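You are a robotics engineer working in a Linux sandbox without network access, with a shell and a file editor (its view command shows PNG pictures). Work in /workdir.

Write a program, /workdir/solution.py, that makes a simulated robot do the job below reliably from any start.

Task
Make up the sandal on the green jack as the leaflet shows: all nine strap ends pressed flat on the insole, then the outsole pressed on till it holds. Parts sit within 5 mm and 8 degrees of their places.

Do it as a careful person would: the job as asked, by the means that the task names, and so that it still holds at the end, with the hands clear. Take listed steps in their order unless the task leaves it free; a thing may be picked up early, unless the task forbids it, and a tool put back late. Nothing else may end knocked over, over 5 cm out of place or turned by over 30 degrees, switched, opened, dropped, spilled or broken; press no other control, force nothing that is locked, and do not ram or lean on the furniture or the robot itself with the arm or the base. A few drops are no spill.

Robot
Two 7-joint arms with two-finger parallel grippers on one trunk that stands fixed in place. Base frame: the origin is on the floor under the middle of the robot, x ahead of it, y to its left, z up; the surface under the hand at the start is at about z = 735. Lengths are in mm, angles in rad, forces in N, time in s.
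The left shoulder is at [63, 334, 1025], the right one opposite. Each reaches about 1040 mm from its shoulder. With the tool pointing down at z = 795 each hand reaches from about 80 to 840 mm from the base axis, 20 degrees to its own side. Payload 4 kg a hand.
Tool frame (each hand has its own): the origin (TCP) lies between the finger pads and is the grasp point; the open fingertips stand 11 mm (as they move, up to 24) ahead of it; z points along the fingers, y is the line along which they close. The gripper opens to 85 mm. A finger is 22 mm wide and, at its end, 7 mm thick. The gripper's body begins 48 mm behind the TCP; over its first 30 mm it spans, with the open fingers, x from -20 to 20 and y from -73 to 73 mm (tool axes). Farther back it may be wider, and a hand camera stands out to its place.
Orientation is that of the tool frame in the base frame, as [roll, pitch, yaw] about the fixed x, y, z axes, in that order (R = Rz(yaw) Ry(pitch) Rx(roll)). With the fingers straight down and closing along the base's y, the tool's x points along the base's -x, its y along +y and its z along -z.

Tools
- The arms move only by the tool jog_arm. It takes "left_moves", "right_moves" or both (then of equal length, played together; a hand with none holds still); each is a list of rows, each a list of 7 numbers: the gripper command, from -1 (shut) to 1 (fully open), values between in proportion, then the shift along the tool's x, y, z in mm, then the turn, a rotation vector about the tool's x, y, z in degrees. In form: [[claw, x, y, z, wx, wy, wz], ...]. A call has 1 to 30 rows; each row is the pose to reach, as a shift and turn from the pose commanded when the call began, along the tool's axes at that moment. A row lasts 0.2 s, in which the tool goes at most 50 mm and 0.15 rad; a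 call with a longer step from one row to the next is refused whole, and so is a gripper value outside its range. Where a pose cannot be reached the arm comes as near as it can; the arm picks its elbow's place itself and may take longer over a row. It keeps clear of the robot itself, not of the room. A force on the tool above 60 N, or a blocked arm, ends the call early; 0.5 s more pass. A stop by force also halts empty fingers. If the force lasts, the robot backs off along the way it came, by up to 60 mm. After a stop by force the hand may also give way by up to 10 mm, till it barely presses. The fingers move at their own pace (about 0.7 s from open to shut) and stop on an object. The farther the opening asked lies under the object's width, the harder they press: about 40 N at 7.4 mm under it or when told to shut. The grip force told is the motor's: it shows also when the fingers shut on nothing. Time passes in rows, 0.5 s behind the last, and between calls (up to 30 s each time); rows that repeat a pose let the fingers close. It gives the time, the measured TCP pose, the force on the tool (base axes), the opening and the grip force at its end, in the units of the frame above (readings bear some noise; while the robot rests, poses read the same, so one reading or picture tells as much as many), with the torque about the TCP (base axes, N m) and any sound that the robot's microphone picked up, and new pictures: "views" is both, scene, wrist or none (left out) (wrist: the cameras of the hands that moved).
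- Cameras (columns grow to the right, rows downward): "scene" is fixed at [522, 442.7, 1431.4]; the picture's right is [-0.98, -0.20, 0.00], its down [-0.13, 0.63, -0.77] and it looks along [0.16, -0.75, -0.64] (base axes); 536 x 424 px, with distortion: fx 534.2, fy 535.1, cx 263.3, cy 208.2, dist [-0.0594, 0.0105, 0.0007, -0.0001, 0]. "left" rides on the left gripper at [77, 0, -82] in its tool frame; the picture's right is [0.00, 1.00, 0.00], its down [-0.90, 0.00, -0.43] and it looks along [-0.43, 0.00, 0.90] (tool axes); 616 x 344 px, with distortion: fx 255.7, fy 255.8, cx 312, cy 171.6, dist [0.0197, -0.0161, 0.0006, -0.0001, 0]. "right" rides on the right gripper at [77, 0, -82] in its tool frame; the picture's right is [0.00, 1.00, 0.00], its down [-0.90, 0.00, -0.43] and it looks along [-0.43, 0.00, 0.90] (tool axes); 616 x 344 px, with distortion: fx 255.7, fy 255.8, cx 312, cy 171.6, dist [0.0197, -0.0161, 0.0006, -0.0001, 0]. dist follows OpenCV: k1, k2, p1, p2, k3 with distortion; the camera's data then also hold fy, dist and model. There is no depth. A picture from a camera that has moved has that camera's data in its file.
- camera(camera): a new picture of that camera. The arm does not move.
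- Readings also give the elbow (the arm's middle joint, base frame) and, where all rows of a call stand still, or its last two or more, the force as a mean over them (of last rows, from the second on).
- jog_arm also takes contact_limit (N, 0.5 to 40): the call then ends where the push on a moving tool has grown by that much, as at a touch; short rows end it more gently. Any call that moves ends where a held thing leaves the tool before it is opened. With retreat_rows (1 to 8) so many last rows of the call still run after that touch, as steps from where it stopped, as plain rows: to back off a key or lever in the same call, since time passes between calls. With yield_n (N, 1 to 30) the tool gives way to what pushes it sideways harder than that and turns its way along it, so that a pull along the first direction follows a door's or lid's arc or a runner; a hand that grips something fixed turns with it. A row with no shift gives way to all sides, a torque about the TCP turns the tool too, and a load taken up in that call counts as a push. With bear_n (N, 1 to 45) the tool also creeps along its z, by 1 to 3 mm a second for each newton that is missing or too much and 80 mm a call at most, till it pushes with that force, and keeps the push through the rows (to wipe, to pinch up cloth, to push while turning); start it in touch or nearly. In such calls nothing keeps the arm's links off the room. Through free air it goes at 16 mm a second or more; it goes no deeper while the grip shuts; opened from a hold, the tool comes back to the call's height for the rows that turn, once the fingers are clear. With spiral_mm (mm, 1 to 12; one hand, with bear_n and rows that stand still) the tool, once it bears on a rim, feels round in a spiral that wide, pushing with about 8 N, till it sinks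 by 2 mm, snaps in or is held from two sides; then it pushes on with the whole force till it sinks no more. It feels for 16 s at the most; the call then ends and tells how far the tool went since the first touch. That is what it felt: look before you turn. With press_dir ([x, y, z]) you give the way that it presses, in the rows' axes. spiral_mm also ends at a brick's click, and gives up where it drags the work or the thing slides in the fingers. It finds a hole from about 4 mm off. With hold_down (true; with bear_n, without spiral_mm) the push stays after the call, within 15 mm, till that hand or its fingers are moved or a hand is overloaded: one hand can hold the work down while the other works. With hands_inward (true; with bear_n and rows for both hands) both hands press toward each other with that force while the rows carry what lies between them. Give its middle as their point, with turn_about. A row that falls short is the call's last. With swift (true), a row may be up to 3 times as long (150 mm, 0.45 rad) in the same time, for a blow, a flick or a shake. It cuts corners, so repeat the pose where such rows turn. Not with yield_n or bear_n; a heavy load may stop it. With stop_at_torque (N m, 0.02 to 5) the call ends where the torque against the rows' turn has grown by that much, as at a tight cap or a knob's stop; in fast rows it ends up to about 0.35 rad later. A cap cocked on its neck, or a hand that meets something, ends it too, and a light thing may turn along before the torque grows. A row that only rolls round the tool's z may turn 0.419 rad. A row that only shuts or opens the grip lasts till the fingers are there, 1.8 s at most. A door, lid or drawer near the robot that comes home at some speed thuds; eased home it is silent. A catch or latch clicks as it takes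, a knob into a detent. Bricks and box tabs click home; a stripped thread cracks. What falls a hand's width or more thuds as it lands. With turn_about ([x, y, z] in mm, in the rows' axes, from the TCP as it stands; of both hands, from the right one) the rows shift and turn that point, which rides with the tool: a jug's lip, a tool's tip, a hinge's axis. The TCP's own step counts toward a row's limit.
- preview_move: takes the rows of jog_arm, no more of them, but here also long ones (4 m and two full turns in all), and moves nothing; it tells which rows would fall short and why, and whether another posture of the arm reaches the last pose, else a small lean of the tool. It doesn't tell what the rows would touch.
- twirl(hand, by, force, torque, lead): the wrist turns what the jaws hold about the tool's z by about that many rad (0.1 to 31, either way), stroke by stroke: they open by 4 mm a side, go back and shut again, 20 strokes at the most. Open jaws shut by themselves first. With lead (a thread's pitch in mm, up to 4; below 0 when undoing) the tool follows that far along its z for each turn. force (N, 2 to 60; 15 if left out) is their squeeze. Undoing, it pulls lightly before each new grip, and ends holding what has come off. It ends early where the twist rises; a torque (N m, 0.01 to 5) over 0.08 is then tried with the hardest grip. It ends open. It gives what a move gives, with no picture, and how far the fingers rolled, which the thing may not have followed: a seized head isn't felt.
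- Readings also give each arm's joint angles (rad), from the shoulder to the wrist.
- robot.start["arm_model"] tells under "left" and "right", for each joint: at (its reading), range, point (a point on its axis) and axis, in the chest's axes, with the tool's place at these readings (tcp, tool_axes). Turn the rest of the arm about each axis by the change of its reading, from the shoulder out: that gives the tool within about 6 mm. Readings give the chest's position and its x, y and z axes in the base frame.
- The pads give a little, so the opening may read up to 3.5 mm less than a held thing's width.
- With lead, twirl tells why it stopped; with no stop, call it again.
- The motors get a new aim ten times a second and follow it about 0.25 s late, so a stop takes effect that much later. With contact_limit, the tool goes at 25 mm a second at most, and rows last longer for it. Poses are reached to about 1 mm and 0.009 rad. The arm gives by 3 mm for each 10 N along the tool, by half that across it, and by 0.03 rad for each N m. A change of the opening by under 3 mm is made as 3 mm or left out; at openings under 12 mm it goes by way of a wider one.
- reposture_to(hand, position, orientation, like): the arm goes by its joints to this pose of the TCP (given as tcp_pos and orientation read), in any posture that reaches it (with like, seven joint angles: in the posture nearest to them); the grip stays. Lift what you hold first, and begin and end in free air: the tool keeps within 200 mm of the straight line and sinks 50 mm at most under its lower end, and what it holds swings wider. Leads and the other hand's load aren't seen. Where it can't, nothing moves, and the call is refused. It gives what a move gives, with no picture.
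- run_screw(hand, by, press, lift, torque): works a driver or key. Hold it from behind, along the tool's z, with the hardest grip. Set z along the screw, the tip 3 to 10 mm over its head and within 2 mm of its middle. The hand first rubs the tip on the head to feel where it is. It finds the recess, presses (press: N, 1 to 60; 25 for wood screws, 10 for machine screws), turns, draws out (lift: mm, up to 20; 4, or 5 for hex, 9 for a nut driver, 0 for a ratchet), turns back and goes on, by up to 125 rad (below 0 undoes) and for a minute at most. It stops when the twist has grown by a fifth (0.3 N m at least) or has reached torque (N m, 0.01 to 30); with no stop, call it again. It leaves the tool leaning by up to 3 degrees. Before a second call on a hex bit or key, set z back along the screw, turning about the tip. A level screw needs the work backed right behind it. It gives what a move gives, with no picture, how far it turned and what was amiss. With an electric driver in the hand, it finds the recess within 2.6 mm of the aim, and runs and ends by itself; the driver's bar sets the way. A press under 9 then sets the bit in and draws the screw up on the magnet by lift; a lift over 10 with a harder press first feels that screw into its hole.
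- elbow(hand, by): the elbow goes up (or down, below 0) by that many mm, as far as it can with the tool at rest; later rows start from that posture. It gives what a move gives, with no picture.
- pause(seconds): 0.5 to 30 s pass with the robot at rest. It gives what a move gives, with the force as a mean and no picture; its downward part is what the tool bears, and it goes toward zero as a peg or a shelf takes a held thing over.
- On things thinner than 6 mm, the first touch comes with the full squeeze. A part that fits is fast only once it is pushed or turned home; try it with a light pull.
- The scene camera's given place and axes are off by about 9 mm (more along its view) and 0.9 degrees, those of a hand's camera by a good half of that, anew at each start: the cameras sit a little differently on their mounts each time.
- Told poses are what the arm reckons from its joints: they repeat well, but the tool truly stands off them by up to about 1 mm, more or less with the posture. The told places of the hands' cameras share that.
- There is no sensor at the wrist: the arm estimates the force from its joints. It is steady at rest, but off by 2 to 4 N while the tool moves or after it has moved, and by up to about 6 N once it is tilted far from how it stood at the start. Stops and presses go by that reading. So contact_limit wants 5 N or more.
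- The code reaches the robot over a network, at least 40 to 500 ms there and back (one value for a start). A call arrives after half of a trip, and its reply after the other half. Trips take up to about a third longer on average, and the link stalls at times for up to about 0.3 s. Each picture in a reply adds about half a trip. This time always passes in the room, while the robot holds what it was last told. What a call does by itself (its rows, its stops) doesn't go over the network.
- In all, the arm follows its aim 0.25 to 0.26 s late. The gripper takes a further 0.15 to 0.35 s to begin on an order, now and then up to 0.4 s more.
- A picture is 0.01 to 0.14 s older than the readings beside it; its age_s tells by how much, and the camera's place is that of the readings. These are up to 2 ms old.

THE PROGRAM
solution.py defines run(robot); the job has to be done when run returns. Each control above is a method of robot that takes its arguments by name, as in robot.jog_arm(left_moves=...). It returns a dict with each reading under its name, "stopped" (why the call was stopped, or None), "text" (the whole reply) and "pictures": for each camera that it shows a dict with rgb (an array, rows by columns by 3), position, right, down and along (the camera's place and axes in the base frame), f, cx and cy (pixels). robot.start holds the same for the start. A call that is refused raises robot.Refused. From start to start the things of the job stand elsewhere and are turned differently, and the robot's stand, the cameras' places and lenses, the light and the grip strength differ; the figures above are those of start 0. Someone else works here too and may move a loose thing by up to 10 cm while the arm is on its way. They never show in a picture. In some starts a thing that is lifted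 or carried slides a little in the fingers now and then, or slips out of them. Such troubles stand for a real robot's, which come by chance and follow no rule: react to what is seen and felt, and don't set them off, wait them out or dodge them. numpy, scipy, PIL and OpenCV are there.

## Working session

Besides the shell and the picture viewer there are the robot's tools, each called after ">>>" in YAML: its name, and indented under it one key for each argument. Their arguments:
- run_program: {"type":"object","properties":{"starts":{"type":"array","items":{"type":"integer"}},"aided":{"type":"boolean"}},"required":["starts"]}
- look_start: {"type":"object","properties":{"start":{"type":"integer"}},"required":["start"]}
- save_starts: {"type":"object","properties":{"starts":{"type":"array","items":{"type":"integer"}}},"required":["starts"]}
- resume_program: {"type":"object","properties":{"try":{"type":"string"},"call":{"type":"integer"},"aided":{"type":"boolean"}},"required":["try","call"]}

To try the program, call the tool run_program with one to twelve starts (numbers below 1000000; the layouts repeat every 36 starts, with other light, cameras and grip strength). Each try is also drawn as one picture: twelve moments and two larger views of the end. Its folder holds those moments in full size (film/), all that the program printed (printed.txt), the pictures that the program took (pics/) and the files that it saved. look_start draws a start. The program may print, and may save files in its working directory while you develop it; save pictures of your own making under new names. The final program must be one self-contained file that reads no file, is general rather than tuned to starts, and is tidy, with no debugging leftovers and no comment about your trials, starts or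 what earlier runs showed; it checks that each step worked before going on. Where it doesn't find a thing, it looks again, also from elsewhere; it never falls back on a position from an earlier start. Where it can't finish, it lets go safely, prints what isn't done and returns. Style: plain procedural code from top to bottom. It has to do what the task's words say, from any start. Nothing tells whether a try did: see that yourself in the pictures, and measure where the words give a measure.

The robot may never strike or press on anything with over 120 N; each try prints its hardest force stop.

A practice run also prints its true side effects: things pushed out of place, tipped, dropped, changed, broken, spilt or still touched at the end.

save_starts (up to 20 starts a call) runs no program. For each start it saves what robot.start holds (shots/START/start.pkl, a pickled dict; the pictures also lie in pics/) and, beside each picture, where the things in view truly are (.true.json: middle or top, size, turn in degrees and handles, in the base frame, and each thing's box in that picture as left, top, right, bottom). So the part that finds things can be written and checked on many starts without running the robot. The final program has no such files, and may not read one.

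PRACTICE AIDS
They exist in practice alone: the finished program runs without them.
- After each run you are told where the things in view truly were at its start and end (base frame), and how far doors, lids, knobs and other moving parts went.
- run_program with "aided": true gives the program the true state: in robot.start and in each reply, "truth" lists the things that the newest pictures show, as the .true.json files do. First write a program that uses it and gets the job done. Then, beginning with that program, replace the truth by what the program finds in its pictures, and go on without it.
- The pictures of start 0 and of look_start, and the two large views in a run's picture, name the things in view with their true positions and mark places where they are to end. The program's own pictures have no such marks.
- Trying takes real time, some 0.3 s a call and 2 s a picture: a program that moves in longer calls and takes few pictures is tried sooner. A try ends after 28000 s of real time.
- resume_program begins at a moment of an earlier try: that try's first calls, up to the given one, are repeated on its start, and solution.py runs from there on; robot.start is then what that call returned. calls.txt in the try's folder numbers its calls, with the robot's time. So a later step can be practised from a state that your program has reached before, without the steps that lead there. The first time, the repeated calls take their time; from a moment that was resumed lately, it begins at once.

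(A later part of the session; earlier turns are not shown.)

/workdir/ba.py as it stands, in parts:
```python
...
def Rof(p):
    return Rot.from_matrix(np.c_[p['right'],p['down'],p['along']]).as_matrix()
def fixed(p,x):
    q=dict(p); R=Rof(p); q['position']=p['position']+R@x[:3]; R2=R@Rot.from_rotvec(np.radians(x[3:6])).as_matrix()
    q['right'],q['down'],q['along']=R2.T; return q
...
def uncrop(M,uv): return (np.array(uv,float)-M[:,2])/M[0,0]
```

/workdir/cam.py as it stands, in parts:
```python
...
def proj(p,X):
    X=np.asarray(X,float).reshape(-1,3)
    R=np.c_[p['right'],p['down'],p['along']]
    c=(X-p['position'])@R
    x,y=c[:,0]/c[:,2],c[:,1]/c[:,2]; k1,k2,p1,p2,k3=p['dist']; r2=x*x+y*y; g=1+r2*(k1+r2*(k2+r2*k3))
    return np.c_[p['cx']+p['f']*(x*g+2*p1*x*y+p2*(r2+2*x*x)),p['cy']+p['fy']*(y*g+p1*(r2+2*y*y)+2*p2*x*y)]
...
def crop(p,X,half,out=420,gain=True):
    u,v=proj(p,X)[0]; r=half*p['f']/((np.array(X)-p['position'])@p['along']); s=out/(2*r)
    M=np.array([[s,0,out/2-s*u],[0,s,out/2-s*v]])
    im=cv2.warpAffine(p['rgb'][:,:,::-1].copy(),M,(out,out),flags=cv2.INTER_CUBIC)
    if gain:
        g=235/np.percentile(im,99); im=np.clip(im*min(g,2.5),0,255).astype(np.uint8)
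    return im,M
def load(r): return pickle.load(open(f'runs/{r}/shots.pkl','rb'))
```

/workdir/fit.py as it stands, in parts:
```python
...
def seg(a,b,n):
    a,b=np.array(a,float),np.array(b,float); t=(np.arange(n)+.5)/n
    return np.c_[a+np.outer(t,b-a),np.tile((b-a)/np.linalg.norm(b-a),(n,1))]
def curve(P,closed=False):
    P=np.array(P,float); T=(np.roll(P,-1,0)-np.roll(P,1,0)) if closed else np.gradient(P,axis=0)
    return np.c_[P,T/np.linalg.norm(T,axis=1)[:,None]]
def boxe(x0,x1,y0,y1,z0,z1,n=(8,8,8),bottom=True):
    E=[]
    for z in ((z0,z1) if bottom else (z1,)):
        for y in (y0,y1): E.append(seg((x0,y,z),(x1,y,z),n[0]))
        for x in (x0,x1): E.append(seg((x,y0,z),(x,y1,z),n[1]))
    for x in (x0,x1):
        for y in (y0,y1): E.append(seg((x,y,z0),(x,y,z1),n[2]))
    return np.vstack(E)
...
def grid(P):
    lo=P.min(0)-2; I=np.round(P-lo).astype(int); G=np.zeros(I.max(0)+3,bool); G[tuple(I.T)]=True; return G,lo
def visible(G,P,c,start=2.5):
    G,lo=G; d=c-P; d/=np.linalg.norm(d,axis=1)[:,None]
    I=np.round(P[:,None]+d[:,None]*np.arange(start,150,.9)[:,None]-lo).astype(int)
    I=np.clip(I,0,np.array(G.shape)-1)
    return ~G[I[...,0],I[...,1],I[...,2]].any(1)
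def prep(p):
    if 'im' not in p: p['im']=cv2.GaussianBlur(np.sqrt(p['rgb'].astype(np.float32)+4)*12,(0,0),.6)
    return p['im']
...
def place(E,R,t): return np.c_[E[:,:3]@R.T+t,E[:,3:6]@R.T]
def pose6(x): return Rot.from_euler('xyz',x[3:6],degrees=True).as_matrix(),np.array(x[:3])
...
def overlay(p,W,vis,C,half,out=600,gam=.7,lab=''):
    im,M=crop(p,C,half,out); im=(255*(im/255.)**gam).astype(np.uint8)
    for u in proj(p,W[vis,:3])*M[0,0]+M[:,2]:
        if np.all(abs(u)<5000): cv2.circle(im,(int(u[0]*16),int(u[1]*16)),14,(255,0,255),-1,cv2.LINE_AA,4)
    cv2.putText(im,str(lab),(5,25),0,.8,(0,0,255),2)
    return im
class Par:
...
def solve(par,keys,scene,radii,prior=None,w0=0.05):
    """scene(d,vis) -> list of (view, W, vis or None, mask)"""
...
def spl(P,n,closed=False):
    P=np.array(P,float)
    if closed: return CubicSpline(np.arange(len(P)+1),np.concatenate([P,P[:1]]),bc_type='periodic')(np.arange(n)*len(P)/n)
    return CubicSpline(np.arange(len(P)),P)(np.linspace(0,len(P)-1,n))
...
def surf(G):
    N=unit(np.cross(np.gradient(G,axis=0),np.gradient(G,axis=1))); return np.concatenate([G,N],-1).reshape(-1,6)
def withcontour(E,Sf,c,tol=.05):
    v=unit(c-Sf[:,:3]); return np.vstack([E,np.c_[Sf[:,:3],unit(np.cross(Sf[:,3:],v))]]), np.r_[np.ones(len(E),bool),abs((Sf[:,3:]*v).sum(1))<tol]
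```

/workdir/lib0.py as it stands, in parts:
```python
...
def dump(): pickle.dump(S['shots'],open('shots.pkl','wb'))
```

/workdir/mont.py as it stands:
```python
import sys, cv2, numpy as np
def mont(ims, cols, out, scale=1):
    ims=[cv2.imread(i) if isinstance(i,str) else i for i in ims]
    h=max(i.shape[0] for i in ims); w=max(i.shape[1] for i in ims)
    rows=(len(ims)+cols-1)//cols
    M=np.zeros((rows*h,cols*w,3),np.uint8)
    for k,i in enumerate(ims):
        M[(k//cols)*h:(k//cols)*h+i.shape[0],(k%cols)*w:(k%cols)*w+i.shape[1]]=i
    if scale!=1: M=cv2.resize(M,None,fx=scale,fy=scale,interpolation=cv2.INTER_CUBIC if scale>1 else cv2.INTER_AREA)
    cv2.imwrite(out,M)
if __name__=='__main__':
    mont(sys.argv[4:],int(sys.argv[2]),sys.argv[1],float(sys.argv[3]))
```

View /workdir/v/a.png

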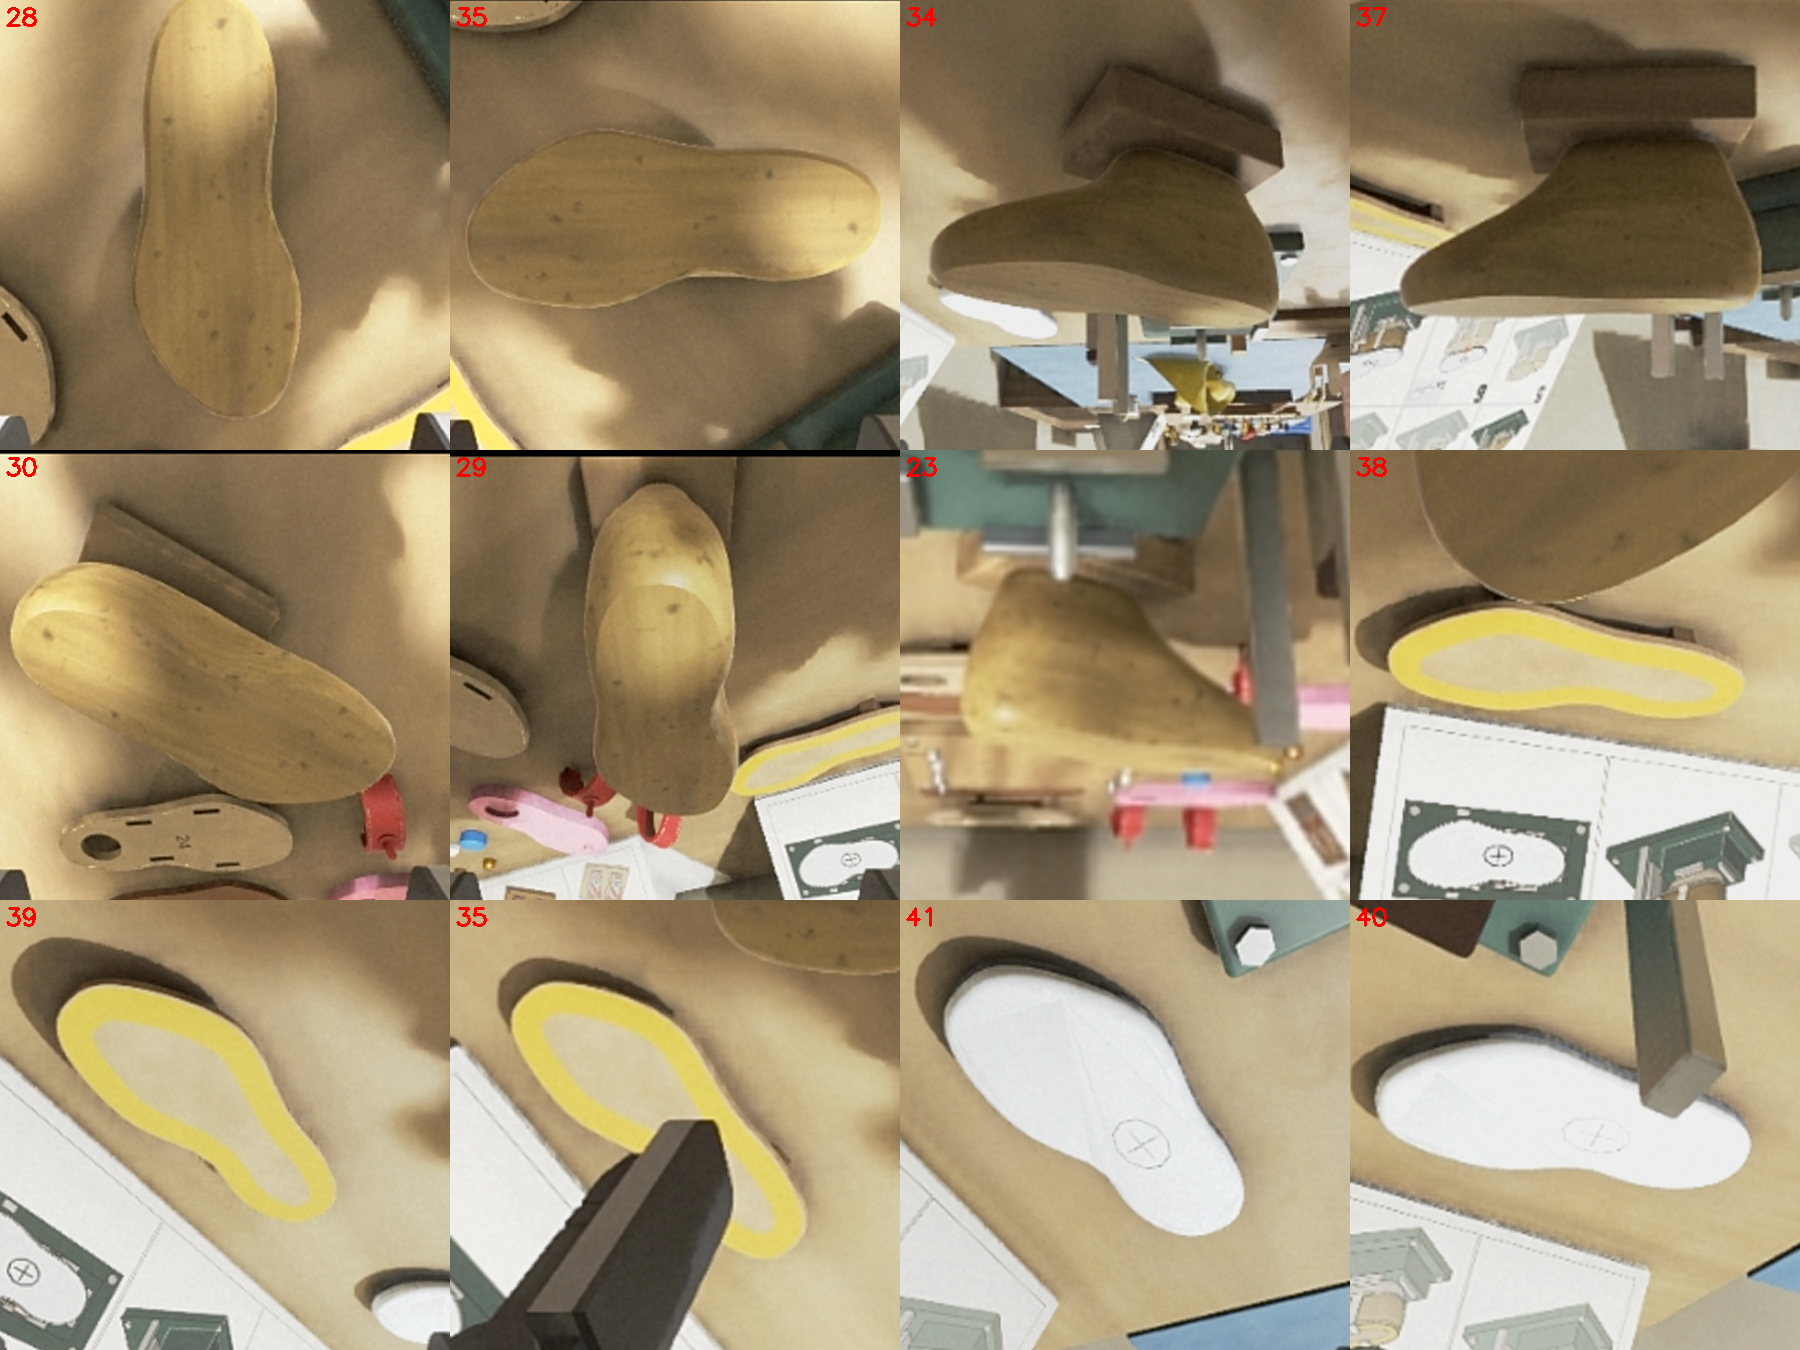

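```bash
cd /workdir; export OMP_NUM_THREADS=1 OPENBLAS_NUM_THREADS=1; cat > mlast.py <<'E'
from fit import *
S=load('006_start29'); J=pickle.load(open('jack.pkl','rb'))
S=[fixed(p,J[p['hand']]) for p in S]
for p in S: prep(p)
def resample(P,n):
    Q=spl(P,400,True); 
    if np.cross(Q[:,:2],np.roll(Q[:,:2],-1,0)).sum()<0: Q=Q[::-1]
    Q=np.roll(Q,-Q[:,0].argmax(),0); Q=np.vstack([Q,Q[:1]]); s=np.r_[0,np.cumsum(np.linalg.norm(np.diff(Q,axis=0),axis=1))]
    return np.stack([np.interp(np.arange(n)*s[-1]/n,s,Q[:,k]) for k in (0,1)],1)
def onz(p,C,uv,z,pose):
    R,t=pose6(pose); M=crop(p,C,90,450)[1]
    d=ray(p,[uncrop(M,u) for u in uv]); c=p['position']; return ((c+d*((z-c[2])/d[:,2])[:,None]-t)@R)[:,:2]
def ring(P,z,n): return np.c_[spl(P,n,True),np.full(n,z)]
def inset(C,t):
    e=curve(C,True); return C+t*np.c_[-e[:,4],e[:,3],0*e[:,0]]
def sm(P,w): return w*(np.roll(P,2,0)-4*np.roll(P,1,0)+6*P-4*np.roll(P,-1,0)+np.roll(P,-2,0)).ravel()
LP=[638,-256,786.5,0,0,-30]; IP=[794,-232,749,0,0,-83]; OP=[747,3,742.3,0,0,-73]
top=resample(onz(S[35],LP[:3],[(430,205),(415,172),(370,153),(310,148),(250,147),(200,137),(150,131),(100,140),(50,175),(18,232),(35,275),(85,298),(140,305),(200,291),(245,272),(300,276),(360,277),(410,255)],818,LP),20)
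ins=resample(onz(S[39],IP[:3],[(60,115),(85,88),(140,87),(205,110),(250,160),(280,208),(320,250),(335,288),(305,319),(265,310),(235,275),(200,247),(140,222),(85,180)],751,IP),20)
out=resample(onz(S[41],OP[:3],[(48,120),(65,82),(115,68),(190,90),(245,125),(275,180),(300,225),(335,265),(342,305),(300,335),(250,320),(215,280),(170,252),(100,205)],749,OP),20)
def egg(x0,x1,ry,cy=1.,n=20):
    a=np.arange(40)*np.pi/20; return resample(np.c_[(x0+x1)/2+(x1-x0)/2*np.sign(np.cos(a))*abs(np.cos(a))**.8,cy+ry*np.sign(np.sin(a))*abs(np.sin(a))**.8],n)
ZS=[31.5,24,12,0,-12,-31.5]
def lastshape(d,n=120,m=30):
    G=CubicSpline(-np.array(ZS),[ring(P,z,n) for P,z in zip(d['rings'],ZS)])(np.linspace(-31.5,31.5,m))
    return G
def mk(d,vis,E,Sf,V,occ):
    R,t=pose6(d['pose']); E,Sf=place(E,R,t),place(Sf,R,t); o=[]
    if vis: G=grid(occ())
    for p in V:
        W,v=withcontour(E,Sf,p['position'],.04)
        if vis: I=np.nonzero(v)[0]; v[I]=visible(G,(W[I,:3]-t)@R,R.T@(p['position']-t),3)
        o.append((p,W,v,True))
    return o
def solid(G):
    c=G.mean(1,keepdims=True); s=surf(G)[:,3:].reshape(G.shape); s*=np.sign(((G-c)*s).sum())
    G=G-.8*s
    return np.vstack([G.reshape(-1,3),(G-s).reshape(-1,3)]+[(G[2]*(1-u)+u*G[2][::-1]) for u in np.linspace(0,.5,50)])
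if __name__=='__main__':
    par=Par(pose=LP,rings=[top,top*[1.01,1.04],top*[.98,1.02],egg(-72,42,27,2),egg(-68,14,23),egg(-58,3,14)])
    V=S[28:38]+[S[i] for i in (22,23,24,27)]
    def scene(d,vis):
        G=lastshape(d); return mk(d,vis,np.vstack([curve(G[0],True),curve(G[-1],True)[::3]]),surf(G),V,lambda:solid(lastshape(d,500,130)))
    R0=par.d['rings'].copy()
    def prior(d):
        D=d['rings']-R0
        return np.concatenate([sm(d['rings'][0],.1)]+[sm(P,.3) for P in D[1:]]+[.3*np.diff(D,2,axis=0).ravel()])
    solve(par,['rings'],scene,[5,4,3,2,2],prior,w0=.15); L=par.d; sc=scene(par.d,True)
    ims=[overlay(*sc[i][:3],LP[:3],90,450) for i in (0,7,6,9,2,1,5,11)]
    for P in L['rings']: Q=spl(P,200,True); print(Q.min(0),Q.max(0))
    par=Par(pose=IP,o=ins,w=[1.,10.]); V=[S[i] for i in (38,39,36,28,29,21,18)]
    def scene(d,vis):
        T=ring(d['o'],2,90); return mk(d,vis,np.vstack([curve(inset(T,d['w'][0]),True),curve(inset(T,d['w'][1]),True)]),np.zeros((0,6)),V,lambda:np.array([[0,0,-50.]]))
    solve(par,['o','w'],scene,[4,3,2,2],lambda d:np.r_[sm(d['o'],.1),(d['w'][0]-1)*50],w0=.15); I=par.d; sc=scene(par.d,True); Q=spl(I['o'],200,True); print(Q.min(0),Q.max(0),I['w'])
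    ims+=[overlay(*sc[i][:3],IP[:3],90,450) for i in (1,2)]
    par=Par(pose=OP,o=out,z=[6.]); V=[S[i] for i in (40,41,17,20,21,25,18,22,24)]
    def scene(d,vis):
        T=ring(d['o'],d['z'][0],90); return mk(d,vis,curve(T,True),np.zeros((0,6)),V,lambda:np.array([[0,0,-50.]]))
    solve(par,['o','z'],scene,[4,3,2,2],lambda d:sm(d['o'],.1),w0=.15); O=par.d; sc=scene(par.d,True); Q=spl(O['o'],200,True); print(Q.min(0),Q.max(0),O['z'])
    ims+=[overlay(*sc[i][:3],OP[:3],90,450) for i in (1,3)]
    pickle.dump((L,I,O),open('parts.pkl','wb'))
    mont(ims,4,'v/a.png')
E
time python3 mlast.py 2>&1 | grep -v Depre
```

```text
  if np.cross(Q[:,:2],np.roll(Q[:,:2],-1,0)).sum()<0: Q=Q[::-1]
r 5 n 2961 rms 0.979
r 4 n 2945 rms 0.809
r 3 n 3037 rms 0.633
r 2 n 3019 rms 0.432
r 2 n 3035 rms 0.426
[-69.244 -28.294] [67.867 27.964]
[-71.808 -29.362] [70.763 27.453]
[-69.59 -28.92] [65.582 25.488]
[-70.919 -24.788] [38.993 28.414]
[-65.464 -21.098] [12.473 22.94 ]
[-56.574 -13.324] [ 2.899 11.782]
r 4 n 1041 rms 0.789
r 3 n 1045 rms 0.661
r 2 n 1048 rms 0.5
r 2 n 1047 rms 0.495
[-69.918 -32.281] [72.989 29.174] [ 0.999 12.493]
r 4 n 686 rms 0.73
r 3 n 692 rms 0.619
r 2 n 691 rms 0.478
r 2 n 691 rms 0.468
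[-75.439 -34.171] [76.414 34.641] [2.652]
real	1m51.887s
user	1m29.089s
sys	0m0.699s
```

View /workdir/v/a.png

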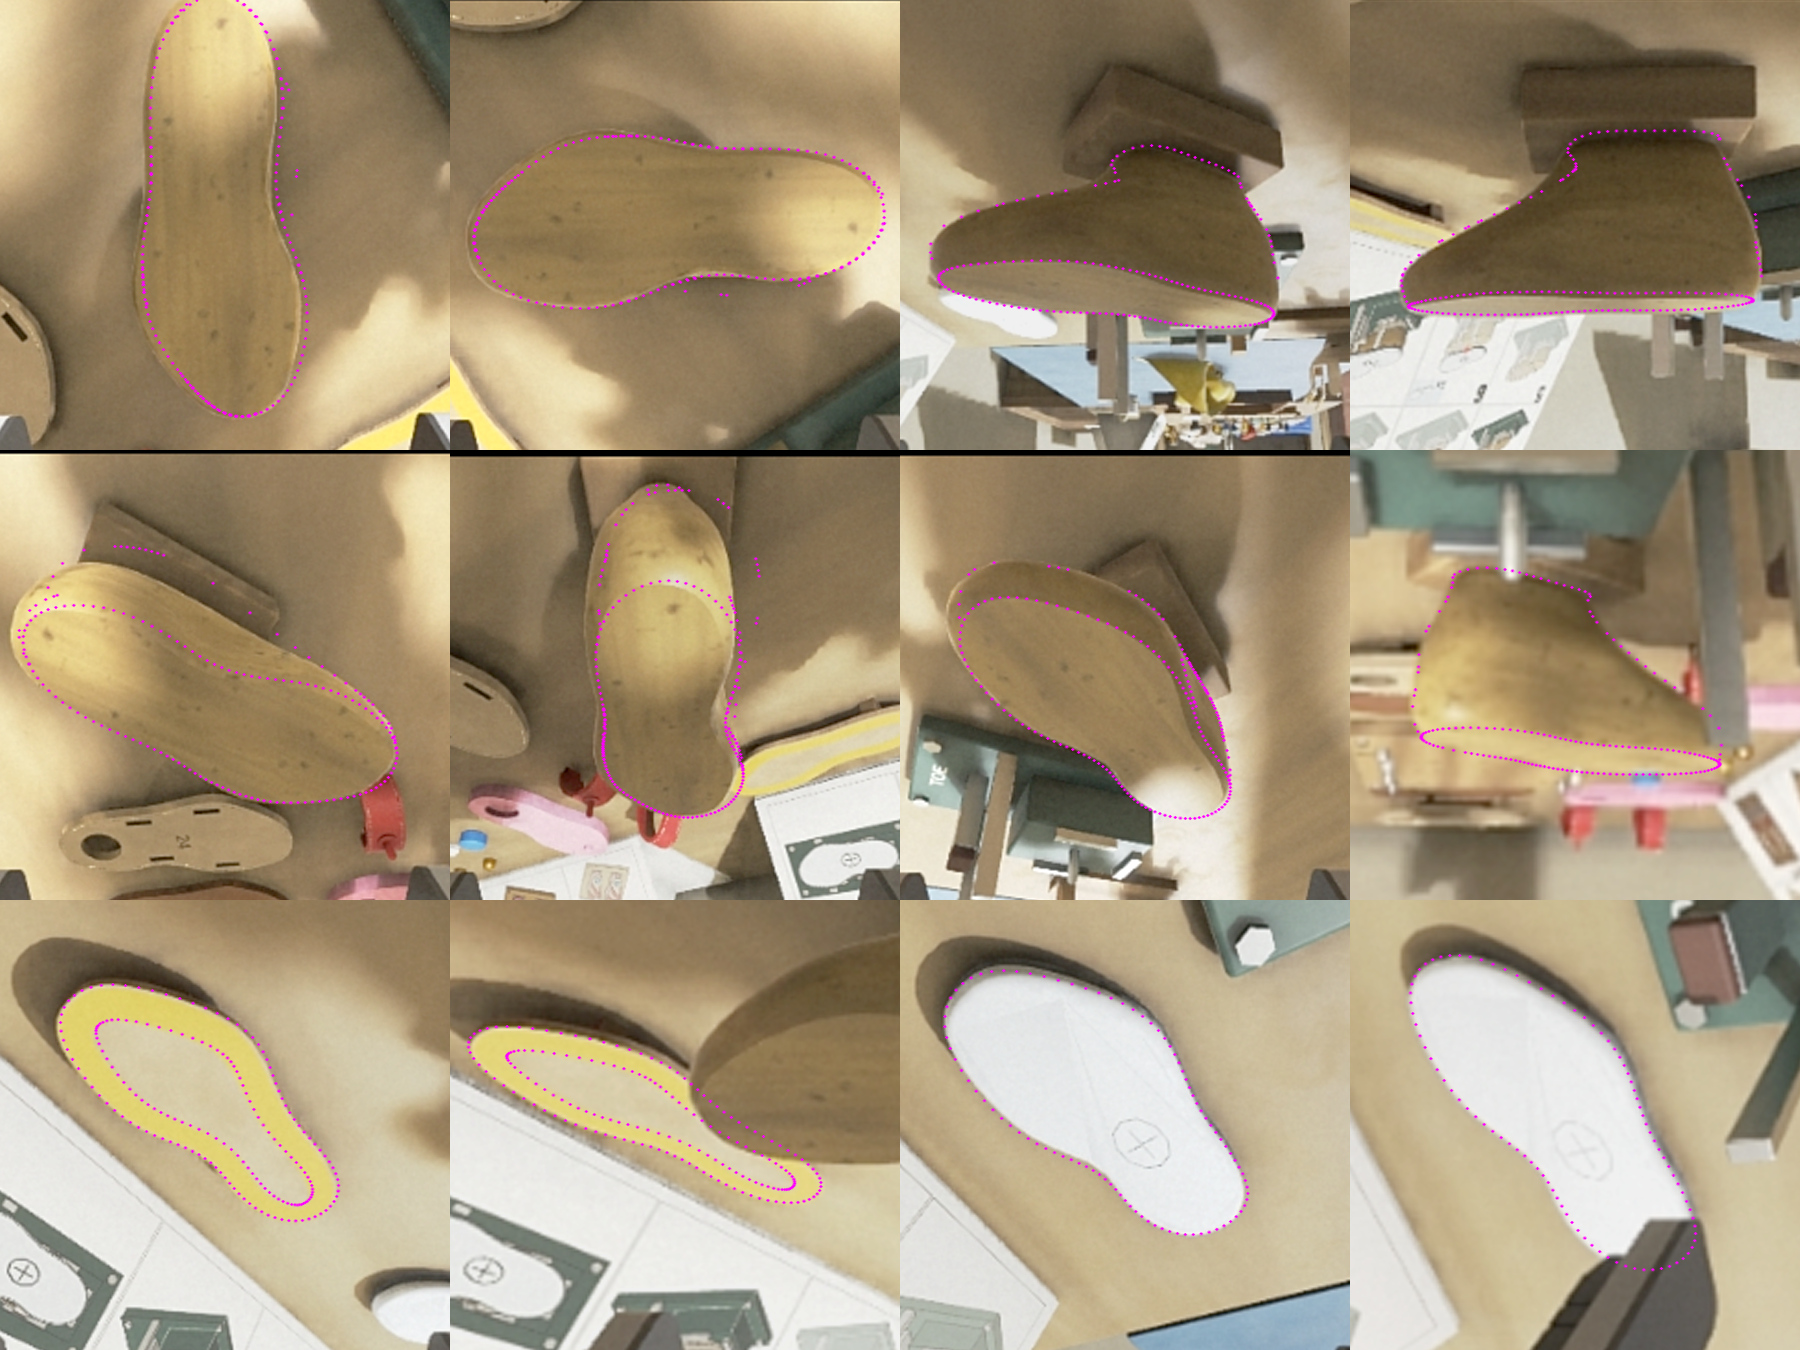

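```bash
cd /workdir; export OMP_NUM_THREADS=1 OPENBLAS_NUM_THREADS=1; cat > t.py <<'E'
from fit import *
S=load('006_start29'); J=pickle.load(open('jack.pkl','rb'))
S=[fixed(p,J[p['hand']]) for p in S]
ims=[]
for i,g,z in ((13,85.2,11),(42,85.2,11),(44,42,21.5),(46,0,24)):
    p=S[i]; t,R=p['tcp']
    im=cv2.resize(p['rgb'][170:,:,::-1],None,fx=2.8,fy=2.8,interpolation=cv2.INTER_CUBIC); im=(255*(im/255.)**.6).astype(np.uint8)
    E=np.vstack([boxe(-11,11,s*g/2,s*(g/2+7),z-37,z,n=(8,4,14)) for s in (-1,1)])
    for u in (proj(p,place(E,R,t)[:,:3])-[0,170]+.5)*2.8-.5: cv2.circle(im,(int(u[0]*16),int(u[1]*16)),18,(255,0,255),-1,cv2.LINE_AA,4)
    ims.append(im)
mont(ims,1,'v/a.png',.9)
E
python3 t.py
```

```text
(no output)
```

View /workdir/v/a.png

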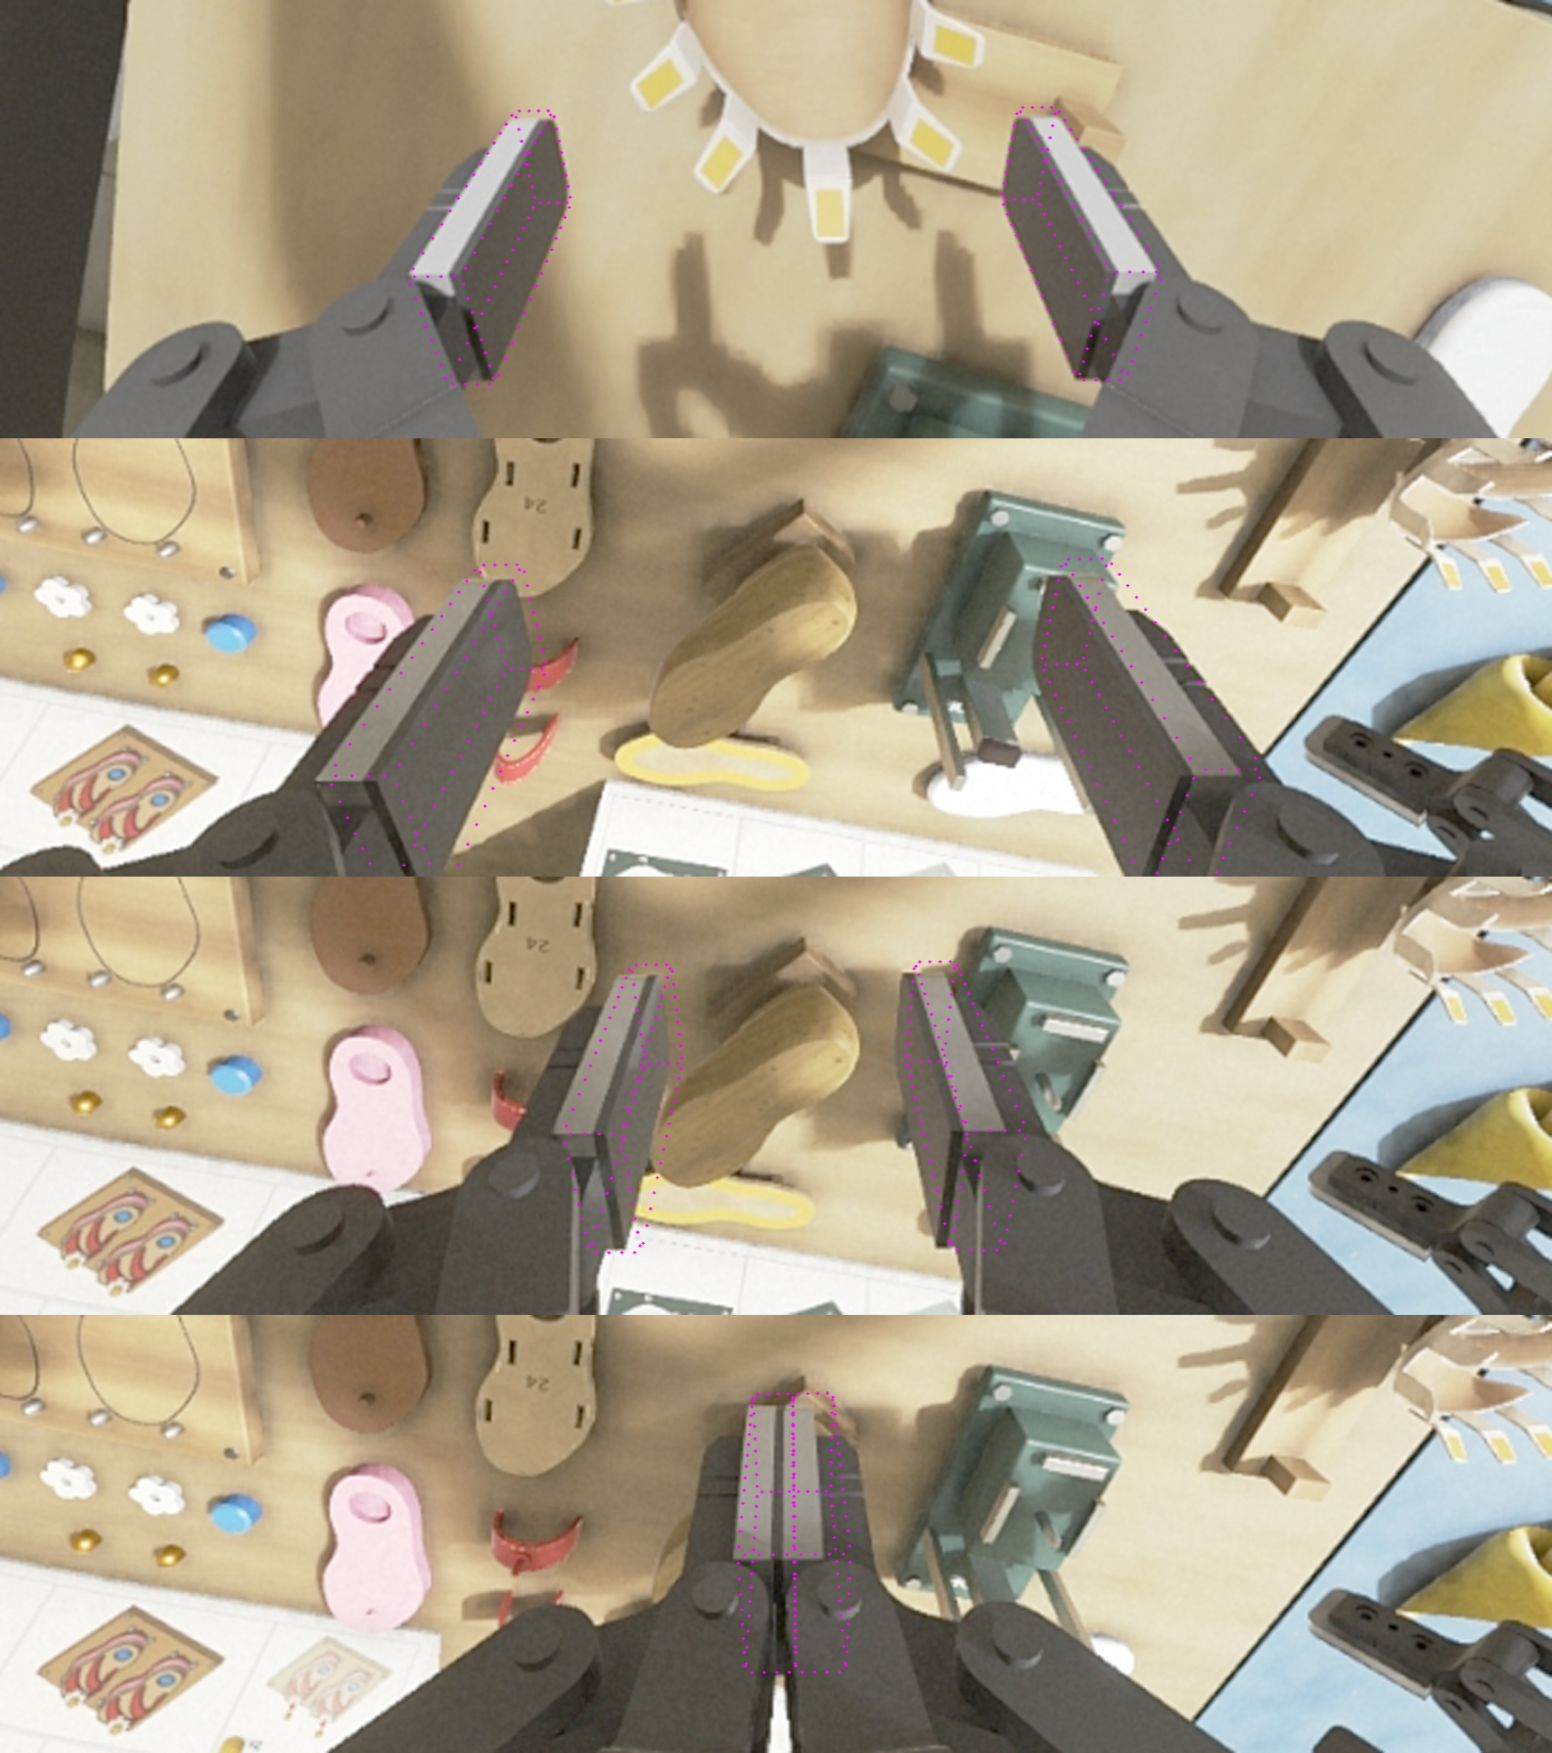

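```bash
cd /workdir; export OMP_NUM_THREADS=1 OPENBLAS_NUM_THREADS=1; cat > t.py <<'E'
from fit import *
for s in range(0,8):
    st=pickle.load(open(f'shots/{s}/start.pkl','rb'))
    for h in ('left','right'):
        p=st['pictures'][h]; R=Rot.from_euler('xyz',st[h+'_orientation']).as_matrix()
        print(s,h,R.T@(p['position']-st[h+'_tcp_pos']),Rot.from_matrix(R.T@Rof(p)).as_euler('xyz',degrees=True),p['f'],p['cx'],p['cy'],p['dist'][:2],p['rgb'].shape)
S=load('006_start29')
for p in S[::4]:
    t,R=p['tcp']; print(R.T@(p['position']-t),Rot.from_matrix(R.T@Rof(p)).as_euler('xyz',degrees=True),p['age_s'])
E
python3 t.py
```

```text
0 left [ 76.8     0.101 -81.5  ] [-25.519  -0.17   90.025] 255.7 312.0 171.6 [ 0.02  -0.016] (344, 616, 3)
0 right [ 76.3    -0.894 -81.799] [-25.558  -0.121  89.959] 255.7 312.0 171.6 [ 0.02  -0.016] (344, 616, 3)
1 left [ 76.7     0.279 -81.3  ] [-25.45   -0.001  90.065] 255.7 312.0 171.6 [ 0.02  -0.016] (344, 616, 3)
1 right [ 76.401  -0.73  -81.2  ] [-25.409  -0.     89.985] 255.7 312.0 171.6 [ 0.02  -0.016] (344, 616, 3)
2 left [ 76.637   0.002 -81.653] [-25.405  -0.053  89.98 ] 255.7 312.0 171.6 [ 0.02  -0.016] (344, 616, 3)
2 right [ 76.4    -0.788 -81.4  ] [-25.397   0.026  90.034] 255.7 312.0 171.6 [ 0.02  -0.016] (344, 616, 3)
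3 left [ 77.      0.036 -81.3  ] [-25.499   0.111  89.953] 255.7 312.0 171.6 [ 0.02  -0.016] (344, 616, 3)
3 right [ 76.138  -0.708 -81.551] [-25.505   0.076  89.929] 255.7 312.0 171.6 [ 0.02  -0.016] (344, 616, 3)
4 left [ 76.5     0.017 -81.4  ] [-25.543  -0.161  89.961] 255.7 312.0 171.6 [ 0.02  -0.016] (344, 616, 3)
4 right [ 76.299  -0.993 -81.199] [-25.563  -0.068  89.971] 255.7 312.0 171.6 [ 0.02  -0.016] (344, 616, 3)
5 left [ 76.763   0.208 -81.346] [-25.498  -0.007  89.977] 255.7 312.0 171.6 [ 0.02  -0.016] (344, 616, 3)
5 right [ 76.456  -0.506 -81.43 ] [-25.46   -0.044  90.061] 255.7 312.0 171.6 [ 0.02  -0.016] (344, 616, 3)
6 left [ 76.8    -0.098 -81.3  ] [-25.499   0.05   89.965] 255.7 312.0 171.6 [ 0.02  -0.016] (344, 616, 3)
6 right [ 75.94   -0.646 -80.452] [-25.505  -0.017  90.026] 255.7 312.0 171.6 [ 0.02  -0.016] (344, 616, 3)
7 left [ 76.8     0.006 -81.3  ] [-25.409  -0.068  90.049] 255.7 312.0 171.6 [ 0.02  -0.016] (344, 616, 3)
7 right [ 76.199  -0.873 -81.301] [-25.391  -0.092  90.012] 255.7 312.0 171.6 [ 0.02  -0.016] (344, 616, 3)
[ 77.051  -0.091 -81.171] [-25.564   0.003  90.063] 0.039
[ 76.376   0.365 -81.47 ] [-25.497  -0.009  90.007] 0.031
[ 76.873  -0.252 -80.845] [-25.38    0.117  90.024] 0.043
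[ 76.707  -0.078 -81.431] [-25.434   0.053  90.071] 0.034
[ 76.441   0.113 -81.327] [-25.576   0.097  90.044] 0.02
[ 76.805   0.054 -81.638] [-25.56   -0.036  90.024] 0.036
[ 76.643  -0.063 -81.502] [-25.477   0.053  90.065] 0.036
[ 76.325  -0.827 -81.698] [-25.436   0.101  90.008] 0.031
[ 76.494  -0.706 -81.604] [-25.526  -0.023  90.108] 0.036
[ 76.52   -0.715 -81.348] [-25.587   0.012  90.015] 0.024
[ 76.098  -0.814 -81.259] [-25.587  -0.011  90.031] 0.021
[ 76.103  -0.897 -81.504] [-25.513  -0.024  90.073] 0.038
```

```bash
cd /workdir; export OMP_NUM_THREADS=1 OPENBLAS_NUM_THREADS=1; cat > mcal.py <<'E'
import mjack,sys
from fit import *
S=mjack.S; par=mjack.par; par.d.update(pickle.load(open('jack.pkl','rb')))
NOM={'left':np.array([76.75,.05,-81.35]),'right':np.array([76.3,-.8,-81.35])}; RN=Rot.from_euler('xyz',[-25.5,0,90],degrees=True).as_matrix()
if sys.argv[1]=='tcp':
    for p in S:
        t,R=p['tcp']; p['position']=t+R@NOM[p['hand']]; p['right'],p['down'],p['along']=(R@RN).T
par.d['fing']=np.array([11,11,42.6,50,-26.5,11,42.6]); par.d['right']=np.array([3.1,-.5,9.6,-.44,-.45,.61])
def fingers(d):
    a,b,yi,yo,z0,z1,_=d['fing']; E=[]
    for s in (-1,1):
        E+=[seg((a,s*yo,z0+2),(a,s*yo,z0+18),5),seg((-a,s*yi,z0+2),(-a,s*yi,z1-7),8),seg((-5,s*yi,z1),(5,s*yi,z1),4),seg((a,s*(yi+1.5),z0+2),(a,s*(yi+1.5),z1-7),6),seg((a,s*(yi+2),z0),(a,s*(yo-1),z0),3)]
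    return np.vstack(E)
FV=S[:42:2]
def scene(d,vis):
    o=mjack.scene(d,vis); F=fingers(d)
    for p in FV:
        R=Rof(p)@RN.T; t=p['position']-R@NOM[p['hand']]
        o.append((fixed(p,d[p['hand']]),place(F,R,t),np.ones(len(F),bool),False))
    return o
for p in S: prep(p)
solve(par,['pose','left','right','fing','plate','post','block','bolt'],scene,[3,2,1.5,1.5],lambda d:np.r_[(d['fing'][0]-11)*20])
for k,v in par.d.items(): print(k,v.round(2))
pickle.dump(par.d,open('jack_'+sys.argv[1]+'.pkl','wb'))
E
python3 mcal.py tcp > a.txt & python3 mcal.py cam; wait; cat a.txt
```

```text
r 3 n 7921 rms 0.542
r 2 n 7959 rms 0.401
r 1.5 n 7970 rms 0.373
r 1.5 n 7971 rms 0.372
pose [611.29 -92.59   5.16]
z [735.]
left [ 1.   -0.72 -6.64 -0.64 -0.15  0.27]
right [ 3.93 -0.93  9.52 -0.51 -0.96  0.67]
plate [88.4  43.69 14.01]
block [-71.77  16.3   28.48  49.85]
fence [-44.36  -2.89 -28.7  -22.97  23.55  29.26  56.66]
heel [-68.53 -60.97 -17.57  18.03]
post [ 30.29  41.91 -42.69 -36.27  36.28  42.7  105.35]
toe [ 41.34  54.73 -11.43  11.72  73.14]
bolt [80.18 35.92 17.7   4.98]
fing [ 10.95  11.    42.68  49.34 -25.94  11.45  42.6 ]
r 3 n 7923 rms 0.559
r 2 n 7930 rms 0.413
r 1.5 n 7973 rms 0.384
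r 1.5 n 7948 rms 0.383
pose [611.15 -92.84   5.17]
z [735.]
left [ 1.1  -0.69 -6.9  -0.67 -0.2   0.28]
right [ 3.92 -0.75  9.22 -0.42 -0.95  0.7 ]
plate [88.49 43.65 13.79]
block [-71.71  16.63  28.48  49.76]
fence [-44.36  -2.89 -28.7  -22.97  23.55  29.26  56.66]
heel [-68.53 -60.97 -17.57  18.03]
post [ 30.32  42.   -42.65 -36.23  36.33  42.84 105.37]
toe [ 41.34  54.73 -11.43  11.72  73.14]
bolt [80.23 35.96 17.81  4.98]
fing [ 10.96  11.    42.71  49.37 -26.19  11.22  42.6 ]
```

```bash
cd /workdir; export OMP_NUM_THREADS=1 OPENBLAS_NUM_THREADS=1; cat > mlast2.py <<'E'
from fit import *
from scipy.interpolate import PchipInterpolator
S=load('006_start29'); J=pickle.load(open('jack_cam.pkl','rb'))
S=[fixed(p,J[p['hand']]) for p in S]
for p in S: prep(p)
L0,I0,O0=pickle.load(open('parts.pkl','rb'))
N=16; TH=np.arange(N)*2*np.pi/N
def toR(P):
    Q=spl(P,600,True); x0,x1=Q[:,0].min(),Q[:,0].max(); i0,i1=Q[:,0].argmin(),Q[:,0].argmax(); Q=np.roll(Q,-i1,0); i0=(i0-i1)%600
    x=(x0+x1)/2+(x1-x0)/2*np.cos(TH); y=np.r_[np.interp(x[:N//2+1],Q[:i0+1,0][::-1],Q[:i0+1,1][::-1]),np.interp(x[N//2+1:],Q[i0:,0],Q[i0:,1])]
    return np.r_[x0,x1,y]
def ring(r,z,n):
    a=np.arange(n)*2*np.pi/n; return np.c_[(r[0]+r[1])/2+(r[1]-r[0])/2*np.cos(a),spl(r[2:],n,True),np.full(n,z)]
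def inset(C,t):
    e=curve(C,True); return C+t*np.c_[-e[:,4],e[:,3],0*e[:,0]]
def sm(P,w): return w*(np.roll(P,2,0)-4*np.roll(P,1,0)+6*P-4*np.roll(P,-1,0)+np.roll(P,-2,0)).ravel()
LP=[638,-256,786.5,0,0,-30]; IP=[794,-232,749,0,0,-83]; OP=[747,3,742.3,0,0,-73]
ZS=np.array([31.5,24,12,0,-14,-31.5])
def lastshape(d,n=120,m=30):
    return PchipInterpolator(-ZS,[ring(P,z,n) for P,z in zip(d['rings'],ZS)])(np.linspace(-31.5,31.5,m))
def egg(x0,x1,ry,cy=0): return np.r_[x0,x1,cy+ry*np.sign(np.sin(TH))*abs(np.sin(TH))**.7]
def mk(d,vis,E,Sf,V,occ):
    R,t=pose6(d['pose']); E,Sf=place(E,R,t),place(Sf,R,t); o=[]
    if vis: G=grid(occ())
    for p in V:
        W,v=withcontour(E,Sf,p['position'],.04)
        if vis: I=np.nonzero(v)[0]; v[I]=visible(G,(W[I,:3]-t)@R,R.T@(p['position']-t),3)
        o.append((p,W,v,True))
    return o
def solid(G):
    s=surf(G)[:,3:].reshape(G.shape); s*=np.sign(((G-G.mean(1,keepdims=True))*s).sum())
    G=G-.8*s
    return np.vstack([G.reshape(-1,3),(G-s).reshape(-1,3)]+[(G[2]*(1-u)+u*G[2][::-1]) for u in np.linspace(0,.5,50)])
if __name__=='__main__':
    top=toR(L0['rings'][0]); sc_=lambda a,b:np.r_[top[:2]*a,top[2:]*b]
    par=Par(pose=LP,rings=[top,sc_(1.05,1.06),np.r_[-72,64,top[2:]*1.02],egg(-70,36,26),egg(-66,12,21),egg(-58,5,14)])
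    V=S[28:38]+[S[i] for i in (22,23,24,27,42)]
    def scene(d,vis):
        G=lastshape(d); return mk(d,vis,np.vstack([curve(G[0],True),curve(G[-1],True)[::3]]),surf(G),V,lambda:solid(lastshape(d,500,130)))
    R0=par.d['rings'].copy()
    def prior(d):
        D=d['rings']-R0
        return np.concatenate([sm(d['rings'][0,2:],.03)]+[sm(P[2:],.15) for P in D[1:]]+[.3*np.diff(D,2,axis=0).ravel()])
    solve(par,['rings'],scene,[5,4,3,2,2,1.5],prior,w0=.15); L=par.d; sc=scene(par.d,True)
    ims=[overlay(*sc[i][:3],LP[:3],90,450) for i in (0,7,6,9,2,1,5,11)]
    print(L['rings'].round(1).tolist())
    par=Par(pose=IP,o=toR(I0['o']),w=[1.,12.]); V=[S[i] for i in (38,39,36,28,29,21,18,42)]
    def scene(d,vis):
        T=ring(d['o'],2,90); return mk(d,vis,np.vstack([curve(inset(T,d['w'][0]),True),curve(inset(T,d['w'][1]),True)]),np.zeros((0,6)),V,lambda:np.array([[0,0,-50.]]))
    solve(par,['o','w'],scene,[4,3,2,2],lambda d:np.r_[sm(d['o'][2:],.03),(d['w'][0]-1)*50],w0=.15); I=par.d; sc=scene(par.d,True); print(I['o'].round(1).tolist(),I['w'])
    ims+=[overlay(*sc[i][:3],IP[:3],90,450) for i in (1,2)]
    par=Par(pose=OP,o=toR(O0['o']),z=[3.]); V=[S[i] for i in (40,41,17,20,21,25,18,22,24)]
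    def scene(d,vis):
        T=ring(d['o'],d['z'][0],90); return mk(d,vis,curve(T,True),np.zeros((0,6)),V,lambda:np.array([[0,0,-50.]]))
    solve(par,['o','z'],scene,[4,3,2,2],lambda d:sm(d['o'][2:],.03),w0=.15); O=par.d; sc=scene(par.d,True); print(O['o'].round(1).tolist(),O['z'])
    ims+=[overlay(*sc[i][:3],OP[:3],90,450) for i in (1,3)]
    pickle.dump((L,I,O),open('parts2.pkl','wb'))
    mont(ims,4,'v/a.png',.8)
E
time python3 mlast2.py 2>&1 | grep -v Depre
```

```text
r 5 n 2944 rms 0.944
r 4 n 2833 rms 0.809
r 3 n 2899 rms 0.658
r 2 n 2885 rms 0.481
r 2 n 2920 rms 0.468
r 1.5 n 2885 rms 0.422
[[-69.9, 67.3, 4.5, 19.5, 24.3, 27.9, 18.9, 18.0, 17.8, 9.6, -2.8, -12.9, -19.2, -23.1, -25.7, -29.0, -20.4, -7.6], [-73.1, 70.4, 5.1, 18.9, 26.7, 27.5, 18.8, 18.5, 18.1, 9.3, -2.3, -13.5, -22.2, -24.8, -27.9, -30.0, -21.5, -8.7], [-72.5, 63.6, 5.3, 18.3, 25.2, 25.0, 16.2, 15.9, 16.4, 8.5, -3.1, -14.9, -22.7, -24.1, -27.1, -29.5, -21.5, -8.4], [-69.1, 35.2, 0.4, 14.1, 19.8, 21.2, 21.2, 20.6, 17.6, 11.2, -2.0, -15.2, -21.3, -24.1, -25.4, -25.5, -22.0, -14.0], [-63.5, 12.5, -0.3, 11.5, 16.3, 17.0, 16.8, 16.5, 14.0, 8.3, -1.8, -11.5, -16.5, -19.2, -20.5, -20.9, -18.6, -12.5], [-56.8, 2.9, -1.2, 7.1, 10.5, 11.6, 11.7, 10.9, 8.7, 4.8, -2.3, -9.1, -11.9, -12.9, -13.0, -12.9, -12.3, -9.3]]
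r 4 n 1189 rms 0.797
r 3 n 1189 rms 0.64
r 2 n 1189 rms 0.477
r 2 n 1189 rms 0.47
[-70.4, 72.7, 5.6, 19.3, 25.7, 27.7, 18.7, 17.7, 18.0, 10.1, -1.2, -15.2, -23.8, -26.1, -28.8, -32.5, -22.2, -9.4] [ 1.   12.61]
r 4 n 639 rms 0.759
r 3 n 639 rms 0.628
r 2 n 639 rms 0.472
r 2 n 639 rms 0.462
[-75.6, 75.8, 6.4, 21.7, 32.0, 36.0, 28.0, 24.7, 23.4, 15.5, 1.1, -15.9, -25.3, -27.8, -31.1, -34.5, -23.6, -8.4] [2.918]
real	1m17.484s
user	0m53.998s
sys	0m0.445s
```

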